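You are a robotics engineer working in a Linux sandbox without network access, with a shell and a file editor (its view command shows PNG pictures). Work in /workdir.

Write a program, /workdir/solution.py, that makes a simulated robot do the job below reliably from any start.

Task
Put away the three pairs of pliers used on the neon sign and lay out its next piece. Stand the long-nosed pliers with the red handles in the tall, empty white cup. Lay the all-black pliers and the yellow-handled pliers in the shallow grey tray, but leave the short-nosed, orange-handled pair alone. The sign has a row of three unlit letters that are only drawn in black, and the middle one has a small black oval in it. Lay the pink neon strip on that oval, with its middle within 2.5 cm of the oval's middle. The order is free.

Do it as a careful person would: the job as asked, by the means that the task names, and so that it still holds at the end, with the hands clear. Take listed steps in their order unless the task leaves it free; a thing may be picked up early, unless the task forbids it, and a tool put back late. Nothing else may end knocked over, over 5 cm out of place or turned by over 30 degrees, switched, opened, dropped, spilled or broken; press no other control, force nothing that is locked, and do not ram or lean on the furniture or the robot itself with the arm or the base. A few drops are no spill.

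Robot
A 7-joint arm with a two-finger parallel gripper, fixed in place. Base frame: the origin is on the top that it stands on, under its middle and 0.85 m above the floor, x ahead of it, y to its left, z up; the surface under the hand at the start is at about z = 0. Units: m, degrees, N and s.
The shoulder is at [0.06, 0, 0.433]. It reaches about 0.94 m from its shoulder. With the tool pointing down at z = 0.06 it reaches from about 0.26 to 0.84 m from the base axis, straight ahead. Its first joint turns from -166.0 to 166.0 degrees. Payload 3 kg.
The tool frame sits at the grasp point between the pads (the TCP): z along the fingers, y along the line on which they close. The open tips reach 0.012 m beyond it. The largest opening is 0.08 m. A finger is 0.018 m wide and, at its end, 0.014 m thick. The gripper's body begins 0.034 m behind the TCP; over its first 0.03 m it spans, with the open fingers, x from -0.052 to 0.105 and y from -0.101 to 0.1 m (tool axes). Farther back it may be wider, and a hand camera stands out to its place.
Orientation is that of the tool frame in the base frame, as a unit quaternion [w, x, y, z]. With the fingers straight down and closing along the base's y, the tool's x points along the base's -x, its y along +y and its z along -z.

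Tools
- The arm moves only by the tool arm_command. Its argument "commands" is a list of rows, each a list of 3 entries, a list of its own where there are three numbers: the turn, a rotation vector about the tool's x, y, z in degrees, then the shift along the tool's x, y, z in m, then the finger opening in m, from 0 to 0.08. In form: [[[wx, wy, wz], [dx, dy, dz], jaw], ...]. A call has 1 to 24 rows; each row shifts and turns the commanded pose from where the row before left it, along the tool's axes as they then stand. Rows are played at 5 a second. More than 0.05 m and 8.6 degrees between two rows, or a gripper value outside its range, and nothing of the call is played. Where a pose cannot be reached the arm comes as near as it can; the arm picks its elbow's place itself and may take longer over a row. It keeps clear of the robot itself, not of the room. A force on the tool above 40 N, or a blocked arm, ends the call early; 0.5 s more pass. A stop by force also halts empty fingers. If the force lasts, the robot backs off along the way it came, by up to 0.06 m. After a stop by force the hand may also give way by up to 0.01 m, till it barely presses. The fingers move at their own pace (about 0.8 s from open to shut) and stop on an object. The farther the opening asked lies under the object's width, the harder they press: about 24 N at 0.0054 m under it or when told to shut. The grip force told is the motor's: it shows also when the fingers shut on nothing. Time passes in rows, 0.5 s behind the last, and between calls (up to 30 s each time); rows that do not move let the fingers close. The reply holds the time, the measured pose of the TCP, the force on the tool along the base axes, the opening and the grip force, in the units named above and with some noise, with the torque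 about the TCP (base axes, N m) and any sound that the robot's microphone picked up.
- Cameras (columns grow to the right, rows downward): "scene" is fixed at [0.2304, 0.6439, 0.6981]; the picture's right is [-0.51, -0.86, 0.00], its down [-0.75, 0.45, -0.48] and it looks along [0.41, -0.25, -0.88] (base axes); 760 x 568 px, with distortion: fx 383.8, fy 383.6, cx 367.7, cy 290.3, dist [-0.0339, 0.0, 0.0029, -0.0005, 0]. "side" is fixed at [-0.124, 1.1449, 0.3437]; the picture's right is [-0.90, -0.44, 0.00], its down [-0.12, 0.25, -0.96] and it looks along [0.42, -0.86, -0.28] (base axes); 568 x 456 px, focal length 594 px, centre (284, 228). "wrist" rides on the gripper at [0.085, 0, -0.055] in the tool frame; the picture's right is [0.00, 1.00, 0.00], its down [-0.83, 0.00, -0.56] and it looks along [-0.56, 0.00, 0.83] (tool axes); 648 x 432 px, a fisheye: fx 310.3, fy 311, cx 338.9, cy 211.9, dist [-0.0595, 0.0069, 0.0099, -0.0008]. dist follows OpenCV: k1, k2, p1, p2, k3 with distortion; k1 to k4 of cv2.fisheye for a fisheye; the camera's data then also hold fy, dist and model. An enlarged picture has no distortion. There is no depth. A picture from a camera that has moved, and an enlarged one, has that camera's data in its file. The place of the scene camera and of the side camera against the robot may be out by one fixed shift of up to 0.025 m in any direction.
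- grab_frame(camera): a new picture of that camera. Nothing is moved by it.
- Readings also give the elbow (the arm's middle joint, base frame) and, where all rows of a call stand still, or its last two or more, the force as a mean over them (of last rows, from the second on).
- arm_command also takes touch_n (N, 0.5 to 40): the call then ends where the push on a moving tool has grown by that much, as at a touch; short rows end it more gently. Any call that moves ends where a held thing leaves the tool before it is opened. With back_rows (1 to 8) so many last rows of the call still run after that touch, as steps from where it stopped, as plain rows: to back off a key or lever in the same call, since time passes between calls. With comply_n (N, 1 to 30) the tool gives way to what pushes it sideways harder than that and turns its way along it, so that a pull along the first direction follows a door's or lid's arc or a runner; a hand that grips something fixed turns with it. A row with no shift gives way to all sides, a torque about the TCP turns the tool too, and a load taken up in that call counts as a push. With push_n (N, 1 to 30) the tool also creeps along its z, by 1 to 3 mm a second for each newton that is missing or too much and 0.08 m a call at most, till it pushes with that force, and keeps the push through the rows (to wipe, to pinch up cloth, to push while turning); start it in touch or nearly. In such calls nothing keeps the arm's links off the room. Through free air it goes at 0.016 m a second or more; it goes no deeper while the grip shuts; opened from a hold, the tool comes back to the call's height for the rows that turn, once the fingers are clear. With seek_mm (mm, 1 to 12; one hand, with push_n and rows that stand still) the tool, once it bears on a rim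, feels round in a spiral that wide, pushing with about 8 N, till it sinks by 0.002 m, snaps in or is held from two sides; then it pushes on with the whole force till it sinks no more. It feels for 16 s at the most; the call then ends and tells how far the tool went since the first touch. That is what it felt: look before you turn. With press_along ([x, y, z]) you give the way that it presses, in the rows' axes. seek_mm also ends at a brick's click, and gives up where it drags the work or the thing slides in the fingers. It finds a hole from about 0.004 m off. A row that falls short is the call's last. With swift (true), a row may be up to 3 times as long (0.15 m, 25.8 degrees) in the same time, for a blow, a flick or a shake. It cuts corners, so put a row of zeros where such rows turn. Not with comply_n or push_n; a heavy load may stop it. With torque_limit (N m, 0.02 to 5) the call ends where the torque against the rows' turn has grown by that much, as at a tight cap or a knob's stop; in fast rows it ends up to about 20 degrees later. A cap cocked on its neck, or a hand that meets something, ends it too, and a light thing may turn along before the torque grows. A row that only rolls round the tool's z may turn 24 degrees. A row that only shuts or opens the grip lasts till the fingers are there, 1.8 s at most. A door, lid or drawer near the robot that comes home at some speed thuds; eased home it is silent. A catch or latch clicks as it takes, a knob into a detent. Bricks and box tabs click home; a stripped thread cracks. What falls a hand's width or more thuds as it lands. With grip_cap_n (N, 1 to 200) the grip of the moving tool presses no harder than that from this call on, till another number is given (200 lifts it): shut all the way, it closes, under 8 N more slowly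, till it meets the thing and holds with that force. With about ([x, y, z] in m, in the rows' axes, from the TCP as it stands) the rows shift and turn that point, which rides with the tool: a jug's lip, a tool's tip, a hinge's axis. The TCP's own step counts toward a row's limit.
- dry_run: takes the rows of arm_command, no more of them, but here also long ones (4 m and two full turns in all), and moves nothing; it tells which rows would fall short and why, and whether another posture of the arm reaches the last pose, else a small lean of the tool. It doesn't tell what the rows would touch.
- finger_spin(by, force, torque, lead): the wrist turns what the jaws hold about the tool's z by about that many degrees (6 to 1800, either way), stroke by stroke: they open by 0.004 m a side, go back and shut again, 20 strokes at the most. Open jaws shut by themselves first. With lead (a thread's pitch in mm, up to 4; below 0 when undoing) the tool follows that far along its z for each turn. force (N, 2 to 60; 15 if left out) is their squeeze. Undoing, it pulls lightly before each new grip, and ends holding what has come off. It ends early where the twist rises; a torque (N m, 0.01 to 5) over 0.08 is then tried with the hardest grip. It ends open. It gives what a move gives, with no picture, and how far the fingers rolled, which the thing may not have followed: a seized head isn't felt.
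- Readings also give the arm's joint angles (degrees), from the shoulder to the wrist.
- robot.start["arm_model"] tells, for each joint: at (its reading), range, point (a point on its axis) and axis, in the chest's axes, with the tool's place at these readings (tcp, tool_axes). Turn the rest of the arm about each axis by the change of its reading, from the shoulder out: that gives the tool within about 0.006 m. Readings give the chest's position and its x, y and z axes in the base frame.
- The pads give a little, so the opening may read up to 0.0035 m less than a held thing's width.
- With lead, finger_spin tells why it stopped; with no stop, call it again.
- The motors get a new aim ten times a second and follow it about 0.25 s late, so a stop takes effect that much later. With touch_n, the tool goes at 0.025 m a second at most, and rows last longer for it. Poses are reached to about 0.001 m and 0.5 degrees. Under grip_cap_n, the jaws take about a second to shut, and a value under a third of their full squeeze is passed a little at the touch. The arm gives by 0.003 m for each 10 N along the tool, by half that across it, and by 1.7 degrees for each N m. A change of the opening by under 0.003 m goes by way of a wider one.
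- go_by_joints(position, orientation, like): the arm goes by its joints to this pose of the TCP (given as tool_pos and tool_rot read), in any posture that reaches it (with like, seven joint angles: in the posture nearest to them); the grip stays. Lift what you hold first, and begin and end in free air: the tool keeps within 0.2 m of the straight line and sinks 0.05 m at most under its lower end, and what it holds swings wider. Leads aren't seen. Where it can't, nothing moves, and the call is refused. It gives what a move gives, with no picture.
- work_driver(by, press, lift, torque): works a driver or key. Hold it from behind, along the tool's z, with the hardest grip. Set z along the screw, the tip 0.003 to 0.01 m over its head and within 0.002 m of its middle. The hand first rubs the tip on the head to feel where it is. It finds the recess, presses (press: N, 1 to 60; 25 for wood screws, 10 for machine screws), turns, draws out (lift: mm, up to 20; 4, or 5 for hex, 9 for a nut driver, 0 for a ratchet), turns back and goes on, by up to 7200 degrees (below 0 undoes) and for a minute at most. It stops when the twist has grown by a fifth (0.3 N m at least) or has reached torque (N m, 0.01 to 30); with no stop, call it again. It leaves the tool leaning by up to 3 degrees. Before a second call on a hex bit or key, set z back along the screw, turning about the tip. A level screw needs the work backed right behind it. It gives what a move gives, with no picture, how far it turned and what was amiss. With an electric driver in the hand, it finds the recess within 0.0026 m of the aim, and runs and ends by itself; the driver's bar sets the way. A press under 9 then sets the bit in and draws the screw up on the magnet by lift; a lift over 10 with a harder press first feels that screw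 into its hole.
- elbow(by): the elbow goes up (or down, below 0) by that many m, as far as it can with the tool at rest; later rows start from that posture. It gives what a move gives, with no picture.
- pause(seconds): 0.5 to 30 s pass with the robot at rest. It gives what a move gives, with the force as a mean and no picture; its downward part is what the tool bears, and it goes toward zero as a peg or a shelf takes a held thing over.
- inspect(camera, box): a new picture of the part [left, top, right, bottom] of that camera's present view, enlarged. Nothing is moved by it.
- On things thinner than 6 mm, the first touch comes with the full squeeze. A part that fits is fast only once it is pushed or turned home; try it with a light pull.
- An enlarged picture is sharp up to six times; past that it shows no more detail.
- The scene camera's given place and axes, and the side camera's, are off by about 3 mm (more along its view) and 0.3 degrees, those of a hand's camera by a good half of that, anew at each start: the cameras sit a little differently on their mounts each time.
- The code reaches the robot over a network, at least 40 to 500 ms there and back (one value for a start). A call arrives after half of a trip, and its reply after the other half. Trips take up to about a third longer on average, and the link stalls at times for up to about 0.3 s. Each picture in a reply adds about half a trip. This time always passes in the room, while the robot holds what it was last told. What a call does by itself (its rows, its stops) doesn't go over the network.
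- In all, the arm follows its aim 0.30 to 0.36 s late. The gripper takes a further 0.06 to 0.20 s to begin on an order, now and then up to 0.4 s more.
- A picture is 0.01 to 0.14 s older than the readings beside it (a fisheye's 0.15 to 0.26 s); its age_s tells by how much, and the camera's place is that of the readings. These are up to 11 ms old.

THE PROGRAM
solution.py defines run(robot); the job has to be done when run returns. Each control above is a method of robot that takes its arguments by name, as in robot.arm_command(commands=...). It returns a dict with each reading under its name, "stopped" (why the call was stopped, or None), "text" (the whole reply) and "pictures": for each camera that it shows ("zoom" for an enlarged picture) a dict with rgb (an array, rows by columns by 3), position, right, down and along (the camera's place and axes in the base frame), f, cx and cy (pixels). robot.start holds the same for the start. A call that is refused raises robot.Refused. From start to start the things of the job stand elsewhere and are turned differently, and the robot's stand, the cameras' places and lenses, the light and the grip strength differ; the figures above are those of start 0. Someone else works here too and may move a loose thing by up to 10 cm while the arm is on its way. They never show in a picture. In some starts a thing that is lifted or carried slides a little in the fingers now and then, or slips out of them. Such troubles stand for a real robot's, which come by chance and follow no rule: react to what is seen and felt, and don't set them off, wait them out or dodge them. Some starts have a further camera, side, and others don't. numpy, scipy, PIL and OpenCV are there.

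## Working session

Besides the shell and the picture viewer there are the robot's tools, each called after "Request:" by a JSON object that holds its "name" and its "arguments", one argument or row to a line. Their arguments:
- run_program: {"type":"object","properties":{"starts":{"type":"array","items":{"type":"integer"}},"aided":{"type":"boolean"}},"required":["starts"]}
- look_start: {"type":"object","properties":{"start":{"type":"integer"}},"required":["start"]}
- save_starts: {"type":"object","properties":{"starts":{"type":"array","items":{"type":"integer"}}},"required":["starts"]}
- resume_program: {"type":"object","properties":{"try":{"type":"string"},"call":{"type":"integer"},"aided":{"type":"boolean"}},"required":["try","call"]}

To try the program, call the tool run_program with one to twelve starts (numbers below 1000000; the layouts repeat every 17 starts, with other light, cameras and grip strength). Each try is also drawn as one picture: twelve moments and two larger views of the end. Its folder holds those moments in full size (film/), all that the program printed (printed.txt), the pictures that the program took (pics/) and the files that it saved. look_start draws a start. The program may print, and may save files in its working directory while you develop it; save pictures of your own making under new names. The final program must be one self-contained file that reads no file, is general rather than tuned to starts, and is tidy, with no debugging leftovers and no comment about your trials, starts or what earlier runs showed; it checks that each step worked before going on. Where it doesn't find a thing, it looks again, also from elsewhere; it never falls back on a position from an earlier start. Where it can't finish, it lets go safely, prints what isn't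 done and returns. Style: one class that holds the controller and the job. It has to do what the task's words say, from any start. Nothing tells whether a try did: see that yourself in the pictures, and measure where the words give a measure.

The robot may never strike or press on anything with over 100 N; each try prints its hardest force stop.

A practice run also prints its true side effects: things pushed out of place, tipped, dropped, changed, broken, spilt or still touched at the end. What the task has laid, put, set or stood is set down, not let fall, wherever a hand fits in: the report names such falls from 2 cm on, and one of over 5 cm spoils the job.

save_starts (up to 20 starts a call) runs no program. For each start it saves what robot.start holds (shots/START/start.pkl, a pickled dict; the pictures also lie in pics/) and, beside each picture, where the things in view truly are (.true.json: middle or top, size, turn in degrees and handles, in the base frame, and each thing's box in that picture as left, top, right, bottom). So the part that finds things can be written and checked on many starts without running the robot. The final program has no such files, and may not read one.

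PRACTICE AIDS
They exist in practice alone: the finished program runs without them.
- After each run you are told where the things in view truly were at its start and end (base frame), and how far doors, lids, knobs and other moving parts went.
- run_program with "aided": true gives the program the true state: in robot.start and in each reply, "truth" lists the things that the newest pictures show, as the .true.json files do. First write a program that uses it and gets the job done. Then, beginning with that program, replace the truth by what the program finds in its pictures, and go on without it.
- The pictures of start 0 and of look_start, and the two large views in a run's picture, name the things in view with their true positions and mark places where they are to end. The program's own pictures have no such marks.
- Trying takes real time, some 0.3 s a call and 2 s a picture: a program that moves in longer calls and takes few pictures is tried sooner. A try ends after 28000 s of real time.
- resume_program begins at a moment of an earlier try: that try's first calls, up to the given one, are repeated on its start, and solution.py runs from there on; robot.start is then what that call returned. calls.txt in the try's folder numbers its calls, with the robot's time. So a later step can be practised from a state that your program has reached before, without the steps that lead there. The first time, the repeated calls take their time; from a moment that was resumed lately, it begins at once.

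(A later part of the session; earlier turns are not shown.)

```bash
cd /workdir; cat -n dev/main.py | sed -n 1,430p
```

```text
     1	"""Puts three pairs of pliers away and lays the pink neon strip on the sign's drawn oval.
     2	
     3	Things are found by matching their outlines in pictures of the hand camera. A pose is
     4	(x, y, yaw, gape, upturned): the place and turn of a thing's own frame, how far pliers stand
     5	open, and whether they show their black underside.
     6	"""
     7	from collections import namedtuple
     8	from contextlib import suppress
     9	from itertools import compress, product
    10	
    11	import cv2
    12	import numpy as np
    13	from scipy.spatial import cKDTree
    14	from scipy.spatial.transform import Rotation
    15	
    16	MM = 0.001
    17	UP = np.array([0.0, 0.0, 1.0])
    18	
    19	# What goes where, in an order that frees the room beside each next pair of pliers.
    20	GOALS = {"black": "tray", "yellow": "tray", "red": "cup", "pink": "letter"}
    21	STEPS = {"black": "black pliers into the tray", "yellow": "yellow pliers into the tray",
    22	         "red": "red pliers into the cup", "pink": "pink strip onto the oval"}
    23	
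    24	# Shapes in mm. Pliers have their origin at the pivot and x toward the nose, the letter at its oval.
    25	HANDLES = {"black": [(-24, 8.5), (-50, 13.7), (-77, 18.4), (-97, 19.8), (-117, 18.6), (-131, 15.7)],
    26	           "yellow": [(-23, 15), (-40, 19), (-58, 19.9), (-76, 18.8), (-88, 16.5)],
    27	           "red": [(-25, 7.5), (-43, 12), (-65, 16.5), (-85, 17.3), (-102, 16)]}
    28	TAILS = {"black": (-152, 12), "yellow": (-93, 16), "red": (-106, 15.5)}
    29	HEADS = {"black": (20, 26), "yellow": (22, 26), "red": (14, 64)}  # width, length
    30	SHANKS = {"black": [(-22, 8), (-12, 5)], "yellow": [(-15, 12), (-5, 6)]}
    31	JAW, COLLAR = [(27, 0.5), (23, 5), (15, 9.5), (3, 10)], [(-21, 7.5), (-19, 19)]
    32	STRIP = [(-50, 3), (-25, -0.6), (0, -2), (25, -0.6), (50, 3)]
    33	LETTER = [(5, [(-52, 57), (94, 53)]), (7, [(-80, -78), (30, -81), (63, -81)]),
    34	          (5, [(-52, 57), (-65, 31), (-78, -7), (-87, -37), (-87, -57), (-81, -78)]),
    35	          (5, [(94, 51), (80, 20), (69, -12), (64, -47), (63, -79)]),
    36	          (3, [(4, 16), (8, 11), (8, 2), (4, -10), (-3, -15), (-8, -11), (-8, 1), (-3, 11), (4, 16)])]
    37	TRAY_RIM, TRAY_FLOOR = (129, 99), (122, 92)  # half sizes
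    38	CUP_RADIUS, CUP_HEIGHT, FLOOR_HEIGHT = 0.0465, 0.142, 0.004
    39	
    40	HUES = {"red": 15, "yellow": 75, "pink": -24}  # degrees in the plane of log colour ratios
    41	SURE = {"black": 0.7, "yellow": 0.6, "red": 0.66, "pink": 0.55, "letter": 0.6, "tray": 0.5, "cup": 0.5}
    42	
    43	# Where along a thing it may be gripped (mm, best first), and the hand's pitches for that.
    44	STATIONS = {"black": (-50, -42, -58, -34, -68, -80, -92), "yellow": (-35, -43, -28, -52, -62),
    45	            "red": (-87, -82, -92), "pink": (0, -12, 12, -24, 24, -36, 36)}
    46	PITCHES = {"black": (0, 20, -15), "yellow": (0, 20, 30, -15), "red": (25, 12, 0, -15), "pink": (0, 20)}
    47	# Makeshifts for pliers that lie badly: the station, and the side of the one handle to grip or 0 for all.
    48	MAKESHIFTS = {"black": [(8, 0), (-92, 1), (-92, -1), (-105, 1), (-105, -1)], "yellow": [(10, 0), (-58, 1), (-58, -1)],
    49	              "red": [(-38, 0), (-52, 0), (-66, 0), (8, 0), (-80, 1), (-80, -1)], "pink": []}
    50	
    51	CAMERA, CAMERA_PITCH = np.array([0.085, 0.0, -0.055]), 34.3
    52	VIEW = [129, 2, 549, 422]
    53	SHOULDER = np.array([0.06, 0.0, 0.0])
    54	HOVER, EASY_REACH, BASE_ROOM = 0.11, 0.765, 0.38
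    55	CLEARANCE = ([0.21, 0.3], [0.195, 0.093])  # free height needed, by distance from the cup
    56	LOOK_HEIGHTS = {"tray": 0.38, "cup": 0.42}
    57	SWEEPS = ([(0.57, -45), (0.57, 0), (0.57, 45), (0.57, 90)],  # radius and azimuth of the places looked at
    58	          [(0.7, 105), (0.7, 65), (0.42, 25), (0.7, -20), (0.5, -75)])
    59	PLIERS_LEAN, CUP_SETBACK = 83, 0.016
    60	ROUNDS, TRIES = 3, 8
    61	
    62	Layer = namedtuple("Layer", "cue points normals weights")
    63	Release = namedtuple("Release", "merit place axes height")
    64	Grasp = namedtuple("Grasp", "station offset flip pitch width jaw height upturned", defaults=[0.017, False])
    65	
    66	
    67	def heading(angle):
    68	    angle = np.radians(angle)
    69	    return np.stack([np.cos(angle), np.sin(angle), np.zeros_like(angle)], -1)
    70	
    71	
    72	def azimuth(place):
    73	    return np.degrees(np.arctan2(place[..., 1], place[..., 0] - SHOULDER[0]))
    74	
    75	
    76	def wrapped(angle):
    77	    return (angle + 180) % 360 - 180
    78	
    79	
    80	def turn(axis, angle):
    81	    matrices = Rotation.from_euler(axis, np.reshape(angle, (-1, 1)), degrees=True).as_matrix()
    82	    return matrices.reshape(np.shape(angle) + (3, 3))
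    83	
    84	
    85	def downward(yaw, pitch):
    86	    """Tool axes with the camera looking toward yaw; a positive pitch raises the camera's side."""
    87	    return turn("z", yaw) @ np.diag([-1.0, 1.0, -1.0]) @ turn("y", pitch)
    88	
    89	
    90	def ground(poses):
    91	    return np.asarray(poses)[..., :3] * [1, 1, 0]
    92	
    93	
    94	def laid(points, poses):
    95	    """Points (N, 3) of a thing's own frame in the base frame, at one pose or at many."""
    96	    return points @ np.swapaxes(turn("z", poses[..., 2]), -1, -2) + ground(poses)[..., None, :]
    97	
    98	
    99	def along(line, step=3.0):
   100	    """Evenly spaced points of a line given in mm, and the normals to its left."""
   101	    line = np.array(line, float)
   102	    run = np.r_[0, np.cumsum(np.linalg.norm(np.diff(line, axis=0), axis=1))]
   103	    at = np.linspace(0, run[-1], int(run[-1] / step) + 2)
   104	    points = np.stack([np.interp(at, run, line[:, 0]), np.interp(at, run, line[:, 1]), 0 * at], 1) * MM
   105	    left = np.cross(UP, np.gradient(points, axis=0))
   106	    return points, left / np.linalg.norm(left, axis=1, keepdims=True)
   107	
   108	
   109	def stroke(width, line, step=3.0, ends=True):
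   110	    """Rows of point and inward normal round a stroke given in mm."""
   111	    points, left = along(line, step)
   112	    rows = [np.c_[points + side * left * width / 2 * MM, -side * left] for side in (1, -1)]
   113	    rows += [np.r_[points[k], side * np.cross(left[k], UP)] for k, side in ((0, 1), (-1, -1)) * 2 if ends]
   114	    return np.vstack(rows)
   115	
   116	
   117	def rectangle(x, y):
   118	    """Rows of point and inward normal along a rectangle's sides, without its corners."""
   119	    sides = ([(10 - x, -y), (x - 10, -y)], [(x, 10 - y), (x, y - 10)])
   120	    half = np.vstack([np.hstack(along(side, 6)) for side in sides])
   121	    return np.vstack([half, -half])
   122	
   123	
   124	def ring(radius):
   125	    out = heading(np.arange(0, 360, 5.0))
   126	    return np.c_[radius * out, -out]
   127	
   128	
   129	def mirrored(rows):
   130	    return np.vstack([rows, rows * [1, -1, 1, 1, -1, 1]])
   131	
   132	
   133	def opened(vectors, points, gapes):
   134	    """Vectors at these points of shut pliers, once the handles stand open by one gape or by many."""
   135	    angles = np.multiply.outer(np.radians(gapes) / -2, np.sign(points[:, 1]) * (points[:, 0] < 0))[..., None]
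   136	    return vectors + np.sin(angles) * np.cross(UP, vectors) + (np.cos(angles) - 1) * ground(vectors)
   137	
   138	
   139	class SignBench:
   140	    """The arm's controller, its sight and the job."""
   141	
   142	    def __init__(self, robot):
   143	        self.robot, self.reading = robot, robot.start
   144	        self.jaw = 0.08
   145	        self.poses, self.homes = {}, {}
   146	        self.leads = {name: [] for name in SURE}
   147	        self.misses = {name: [] for name in GOALS}
   148	        self.tubes = np.empty((0, 3))
   149	        self.held = self.grasp = None
   150	        model, chest = robot.start["arm_model"], np.array(robot.start["chest position"])
   151	        self.joint_zero, self.joint_range = np.radians(model["at"]), np.radians(model["range"])
   152	        self.joint_points, self.joint_axes = np.array(model["point"]) + chest, np.array(model["axis"])
   153	        self.joint_axes /= np.linalg.norm(self.joint_axes, axis=1, keepdims=True)
   154	        self.zero_place, self.zero_axes = np.array(model["tcp"]) + chest, np.array(model["tool_axes"]).T
   155	
   156	    # ---------------------------------------------------------------- kinematics
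   157	
   158	    def forward(self, joints):
   159	        """Tool places, tool axes and Jacobians for rows of joint angles."""
   160	        spin, shift = np.tile(np.eye(3), (len(joints), 1, 1)), np.zeros((len(joints), 3))
   161	        axes, points = [], []
   162	        for axis, point, angle in zip(self.joint_axes, self.joint_points, (joints - self.joint_zero).T):
   163	            axes.append(spin @ axis)
   164	            points.append(spin @ point + shift)
   165	            spin = spin @ Rotation.from_rotvec(np.outer(angle, axis)).as_matrix()
   166	            shift = points[-1] - spin @ point
   167	        places, axes, points = spin @ self.zero_place + shift, np.stack(axes, 1), np.stack(points, 1)
   168	        jacobians = np.concatenate([np.cross(axes, places[:, None] - points), axes], 2)
   169	        return places, spin @ self.zero_axes, jacobians.transpose(0, 2, 1)
   170	
   171	    def inverse(self, places, axes):
   172	        """Elbow-up joint angles for rows of tool poses, and which of the poses they reach."""
   173	        joints = np.tile(np.radians([0, 25, 0, 110, 0, 45, 0]), (len(places), 1))
   174	        low, high = (self.joint_range + [0.05, -0.05]).T
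   175	        roll = azimuth(places) - np.degrees(np.arctan2(-axes[:, 0, 1], axes[:, 1, 1]))
   176	        middle = np.degrees(self.joint_range[6].mean())
   177	        joints[:, 0], joints[:, 6] = np.radians([azimuth(places), wrapped(roll - middle) + middle])
   178	        scale = np.array([1, 1, 1, 0.3, 0.3, 0.3])
   179	        for k in range(60):
   180	            joints = np.clip(joints, low, high)
   181	            at, spin, jacobian = self.forward(joints)
   182	            error = np.c_[places - at, Rotation.from_matrix(axes @ spin.transpose(0, 2, 1)).as_rotvec()] * scale
   183	            jacobian *= scale[:, None]
   184	            upright = -0.3 * (k < 40) * joints * np.eye(7)[2]
   185	            wanted = error[..., None] - jacobian @ upright[..., None]
   186	            damped = jacobian @ jacobian.transpose(0, 2, 1) + 4e-4 * np.eye(6)
   187	            step = upright + (jacobian.transpose(0, 2, 1) @ np.linalg.solve(damped, wanted))[..., 0]
   188	            joints = joints + step / np.maximum(1, np.abs(step).max(axis=1, keepdims=True) / 0.3)
   189	        return np.clip(joints, low, high), (np.linalg.norm(error, axis=1) < MM) & (np.abs(joints[:, 2]) < 0.5)
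   190	
   191	    def reachable(self, places, axes):
   192	        return self.inverse(places + 0.005 * heading(azimuth(places)), axes)[1]
   193	
   194	    def clear_of_cup(self, places, axes):
   195	        """Whether the hand can come down to these poses without meeting the cup."""
   196	        if "cup" not in self.poses:
   197	            return np.ones(len(places), bool)
   198	        wall = np.vstack([ring(CUP_RADIUS)[::4, :3] + z * UP for z in (0.05, 0.1, CUP_HEIGHT)])
   199	        x, y, _ = np.moveaxis((laid(wall, self.poses["cup"]) - places[:, None]) @ axes, -1, 0)
   200	        return ~((x > -0.07) & (x < 0.135) & (np.abs(y) < 0.11)).any(axis=1)
   201	
   202	    # ---------------------------------------------------------------- motion
   203	
   204	    @property
   205	    def place(self):
   206	        return np.array(self.reading["tool_pos"])
   207	
   208	    @property
   209	    def axes(self):
   210	        return Rotation.from_quat(np.roll(self.reading["tool_rot"], -1)).as_matrix()
   211	
   212	    def take(self, reading):
   213	        """Keeps a reply, and gives up the step if the held thing is gone."""
   214	        before, self.reading = self.place, reading
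   215	        if self.held and reading["width"] < 0.003:
   216	            name, self.held = self.held, None
   217	            back = ground(before - self.place)
   218	            self.leads[name] = [self.place + back * min(0.5, 0.08 / (np.linalg.norm(back) + MM)), self.poses.pop(name)]
   219	            raise RuntimeError("it slipped out of the fingers")
   220	
   221	    def follow(self, path, step=0.04, touch=None):
   222	        """Moves in straight lines through poses; tells whether it got to the end without a stop."""
   223	        rows = []
   224	        for (start, before), (end, after) in zip([(self.place, self.axes)] + path, path):
   225	            twist = Rotation.from_matrix(before.T @ after).as_rotvec()
   226	            count = int(max(np.linalg.norm(end - start) / step, np.degrees(np.linalg.norm(twist)) / 8)) + 1
   227	            for k in range(count):
   228	                shift = (end - start) / count @ before @ Rotation.from_rotvec(twist * k / count).as_matrix()
   229	                rows.append([np.degrees(twist / count).tolist(), shift.tolist(), self.jaw])
   230	        guard = {"touch_n": touch} if touch else {}
   231	        for k in range(0, len(rows), 24):
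   232	            self.take(self.robot.arm_command(commands=rows[k:k + 24], **guard))
   233	            if self.reading["stopped"]:
   234	                return False
   235	        return True
   236	
   237	    def slide(self, place, axes=None, step=0.04, touch=None):
   238	        return self.follow([(place, self.axes if axes is None else axes)], step, touch)
   239	
   240	    def set_jaw(self, width):
   241	        self.jaw = float(width)
   242	        self.take(self.robot.arm_command(commands=[[[0, 0, 0], [0, 0, 0], self.jaw]] * 3))
   243	
   244	    def rise(self, height):
   245	        if self.place[2] < height - 0.005:
   246	            self.slide(ground(self.place) + height * UP, step=0.02 if self.held else 0.04)
   247	
   248	    def clearance(self, places):
   249	        """The height above which nothing stands near these places."""
   250	        cup = ground(self.poses["cup"]) if "cup" in self.poses else ground(places)
   251	        return np.interp(np.linalg.norm(ground(places) - cup, axis=1), *CLEARANCE)
   252	
   253	    def posture(self, place, axes):
   254	        joints, reached = self.inverse(place[None], axes[None])
   255	        if not reached[0]:
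   256	            raise RuntimeError("a pose is out of reach")
   257	        return joints[0]
   258	
   259	    def sweep_to(self, place, axes, count):
   260	        """The tool's places and axes while all joints turn evenly to a pose."""
   261	        return self.forward(np.linspace(np.radians(self.reading["joint angles"]), self.posture(place, axes), count))[:2]
   262	
   263	    def swing(self, place, axes):
   264	        """Takes the empty hand to a pose by the joints, high enough to clear what stands on the way."""
   265	        path, _ = self.sweep_to(place, axes, 15)
   266	        sag = min(path[0, 2], path[-1, 2]) - path[:, 2].min()
   267	        height = self.clearance(path).max() + 0.045 + sag
   268	        if np.linalg.norm(ground(path - path[0]), axis=1).max() < 0.03:
   269	            height = min(height, place[2])
   270	        self.rise(height)
   271	        above = ground(place) + max(height, place[2]) * UP
   272	        self.take(self.robot.go_by_joints(position=above.tolist(), like=np.degrees(self.posture(above, axes)).tolist(),
   273	                                          orientation=np.roll(Rotation.from_matrix(axes).as_quat(), 1).tolist()))
   274	        return not self.reading["stopped"] and (above[2] == place[2] or self.slide(place, axes))
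   275	
   276	    def carry(self, place, axes):
   277	        """Takes the held thing to a pose by the shortest way, no higher than it must go."""
   278	        roll = abs(np.degrees(self.posture(place, axes)[6]) - self.reading["joint angles"][6])
   279	        count = int(max(np.linalg.norm(ground(place - self.place)) / 0.036, roll / 7)) + 2
   280	        turns = self.sweep_to(place, axes, count)[1]
   281	        places = np.linspace(ground(self.place), ground(place), count)
   282	        radii = np.linalg.norm(places, axis=1, keepdims=True)
   283	        places *= np.maximum(1, min(BASE_ROOM, *radii[[0, -1], 0]) / radii)
   284	        grasp = self.grasp
   285	        load = (self.body(self.held, 0) - [grasp.station, grasp.offset, grasp.height]) @ downward(grasp.flip, grasp.pitch)
   286	        heights = self.clearance(places) - (load @ turns[:, 2].T).min(axis=0)
   287	        places[:, 2] = np.maximum(heights, min(self.place[2], place[2]))
   288	        return self.follow([*zip(places, turns), (place, axes)])
   289	
   290	    def travel(self, place, axes):
   291	        arrived = self.carry(place, axes) if self.held else self.swing(place, axes)
   292	        if not arrived or np.linalg.norm(self.place - place) > 0.01:
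   293	            raise RuntimeError("the arm was stopped on its way")
   294	
   295	    def lower(self, place, axes, height, force):
   296	        """Feels its way down over a place, slowly near the height where it should touch; gives the height reached."""
   297	        for level, step in ((height + 0.018, 0.005), (0.007, 0.0015)):
   298	            if not self.slide(place + level * UP, axes, step, touch=force):
   299	                self.slide(self.place + MM * UP)
   300	                break
   301	        return self.place[2]
   302	
   303	    # ---------------------------------------------------------------- shapes
   304	
   305	    @staticmethod
   306	    def layers(name, upturned=False):
   307	        """A thing's visible edges, grouped by the cue that shows them; the first group leads the search."""
   308	        def layer(cue, height, *parts):
   309	            rows = np.vstack([part for part, _ in parts])
   310	            weights = np.concatenate([np.full(len(part), weight) for part, weight in parts])
   311	            return Layer(cue, rows[:, :3] + height * UP, rows[:, 3:], weights)
   312	
   313	        if name in HANDLES:
   314	            sleeves = layer(name, 0.0115, (mirrored(stroke(7.5, np.add(HANDLES[name], (0, 1.4)))), 1))
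   315	            if upturned:
   316	                sleeves = layer("dark", 0.009, (mirrored(stroke(10, HANDLES[name])), 1))
   317	            if name == "red":
   318	                return [sleeves]
   319	            steel = mirrored(np.vstack([stroke(5.5, SHANKS[name], ends=False), np.hstack(along(JAW, 2))]))
   320	            if name == "yellow":
   321	                return [sleeves, layer("dark", 0.012, (mirrored(stroke(5.5, COLLAR)), 1.5)), layer("lines", 0.012, (steel, 1))]
   322	            return [layer("dark", 0.011, (mirrored(stroke(9.5, HANDLES[name][:-1], ends=False)), 1), (steel, 1))]
   323	        if name == "pink":
   324	            return [layer(name, 0.011, (stroke(7, STRIP), 1))]
   325	        if name == "letter":
   326	            return [layer("dark", FLOOR_HEIGHT, *[(stroke(width, line, 5), 1) for width, line in LETTER])]
   327	        if name == "tray":
   328	            inner, outer = rectangle(*np.subtract(TRAY_RIM, 1.8)), rectangle(*np.add(TRAY_RIM, 1.8))
   329	            return [layer("lines", 0.018, (inner, 0.5), (outer, 0.5)), layer("light", 0.018, (inner * [1, 1, 1, -1, -1, -1], 1), (outer, 1))]
   330	        return [layer("lines", CUP_HEIGHT, (ring(CUP_RADIUS), 1),
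   331	                      (ring(CUP_RADIUS - 0.007), -0.4), (ring(CUP_RADIUS + 0.007), -0.4))]
   332	
   333	    @staticmethod
   334	    def body(name, gape):
   335	        """Points round all of a loose thing, in its own frame."""
   336	        if name == "pink":
   337	            return stroke(8, STRIP)[:, :3]
   338	        width, length = HEADS[name]
   339	        handles = mirrored(stroke(11, HANDLES[name] + [TAILS[name]]))[:, :3]
   340	        return np.vstack([opened(handles, handles, gape), stroke(width, [(-24, 0), (length, 0)])[:, :3]])
   341	
   342	    @staticmethod
   343	    def footprint(grasp):
   344	        """Points under and between the open fingers, in the gripped thing's frame."""
   345	        lean = -np.cos(np.radians(grasp.flip)) * np.sin(np.radians(grasp.pitch)) * 0.003
   346	        x, y = np.meshgrid(np.linspace(-0.009, 0.009, 4) + lean, np.linspace(-1, 1, 16) * (grasp.jaw / 2 + 0.014))
   347	        return np.c_[x.ravel() + grasp.station, y.ravel() + grasp.offset, np.zeros(x.size)]
   348	
   349	    @staticmethod
   350	    def hand_at(poses, grasp):
   351	        """The tool's place on the ground and its axes when it grips a thing at these poses."""
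   352	        yaw = poses[..., 2]
   353	        return laid(np.array([[grasp.station, grasp.offset, 0]]), poses)[..., 0, :], downward(yaw + grasp.flip, grasp.pitch)
   354	
   355	    def outlines(self, name):
   356	        """Points round the loose things other than this one."""
   357	        return np.vstack([laid(self.body(other, pose[3]), pose) for other, pose in self.poses.items()
   358	                          if other in GOALS and other != name] + [UP])
   359	
   360	    def obstacles(self, name):
   361	        """A search tree of what lies in this thing's way: the other loose things, the sign's tubes and the tray's wall."""
   362	        points = [self.outlines(name), self.tubes]
   363	        for x, y in (np.add(TRAY_RIM, 2), TRAY_FLOOR) if "tray" in self.poses else ():
   364	            points.append(laid(along([(x, y), (-x, y), (-x, -y), (x, -y), (x, y)])[0], self.poses["tray"]))
   365	        return cKDTree(np.vstack(points))
   366	
   367	    def room_in_tray(self, points):
   368	        """Least distance of each set of points inside the edge of the tray's floor."""
   369	        tray = self.poses["tray"]
   370	        local = (points - ground(tray)) @ turn("z", tray[2])
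   371	        return (np.multiply(TRAY_FLOOR, MM) - np.abs(local[..., :2])).min(axis=(-1, -2))
   372	
   373	    # ---------------------------------------------------------------- sight
   374	
   375	    def photograph(self):
   376	        """A picture of the hand camera with an image for each cue: brightness and the three colours."""
   377	        self.take(self.robot.pause(seconds=0.5))
   378	        return self.with_cues(self.robot.inspect(camera="wrist", box=VIEW)["pictures"]["zoom"])
   379	
   380	    @staticmethod
   381	    def with_cues(picture):
   382	        logs = np.log(cv2.GaussianBlur(np.float32(picture["rgb"]), (0, 0), 0.7) + 8)
   383	        colour = logs[..., 0] - logs[..., 1] + 1j * (logs[..., 1] - logs[..., 2])
   384	        grey = colour[np.abs(colour) <= np.percentile(np.abs(colour), 60)]
   385	        colour -= np.median(grey.real) + 1j * np.median(grey.imag)
   386	        light, glint = logs.max(axis=2), int(0.0055 * picture["f"] / picture["position"][2]) | 1
   387	        dark = cv2.morphologyEx(-light, cv2.MORPH_CLOSE, cv2.getStructuringElement(cv2.MORPH_ELLIPSE, (glint, glint)))
   388	        cues = {"dark": dark, "light": light, "lines": light, "hue": np.float32(np.angle(colour, deg=True))}
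   389	        for name, hue in HUES.items():
   390	            cues[name] = np.float32(np.abs(colour) * np.exp(-(wrapped(cues["hue"] - hue) / 20) ** 2))
   391	        return {**picture, **cues}
   392	
   393	    @staticmethod
   394	    def sample(picture, cue, points):
   395	        """A cue's values at base-frame points (M, N, 3); NaN outside the picture."""
   396	        x, y, z = ((points - picture["position"]) @ np.array(picture[axis]) for axis in ("right", "down", "along"))
   397	        scale = picture["f"] / np.maximum(z, 1e-4)
   398	        u, v = (np.float32(np.clip(a * scale + picture[c], -9, 9999)) for a, c in ((x, "cx"), (y, "cy")))
   399	        return cv2.remap(picture[cue], u, v, cv2.INTER_LINEAR, borderValue=np.nan)
   400	
   401	    def agreement(self, picture, layers, spins, shifts, gapes=0):
   402	        """How well (up to 1) the picture shows these edges under each rigid placement."""
   403	        total, spins = 0, np.swapaxes(spins, -1, -2)
   404	        for layer in layers:
   405	            points = opened(layer.points, layer.points, gapes) @ spins + shifts[:, None]
   406	            rays = points - picture["position"]
   407	            distances = np.linalg.norm(rays, axis=2, keepdims=True)
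   408	            reach = np.maximum(0.0016, distances / picture["f"])
   409	
   410	            def rise(ways):
   411	                ways = ways @ spins
   412	                ways = ways - rays * (ways * rays).sum(axis=2, keepdims=True) / distances ** 2
   413	                ways *= reach / np.linalg.norm(ways, axis=2, keepdims=True)
   414	                return np.nan_to_num(self.sample(picture, layer.cue, points + ways) - self.sample(picture, layer.cue, points - ways))
   415	
   416	            across = rise(opened(layer.normals, layer.points, gapes))
   417	            if layer.cue == "lines":
   418	                lengthwise = rise(np.cross(layer.normals, UP))
   419	                votes = (across ** 2 - lengthwise ** 2) / (across ** 2 + lengthwise ** 2 + 0.04 ** 2)
   420	            else:
   421	                votes = across / np.hypot(across, 0.15)
   422	            total = total + votes @ layer.weights
   423	        return total / sum(layer.weights.clip(0).sum() for layer in layers)
   424	
   425	    @staticmethod
   426	    def climb(score, start, steps):
   427	        """The best score near a start and where it lies, by ever finer grids."""
   428	        grid, best = np.array(list(product(*[(0, -1, 1) if step else (0,) for step in steps]))), start
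   429	        for k in range(13):
   430	            trials = best + grid * steps * 0.82 ** k
```

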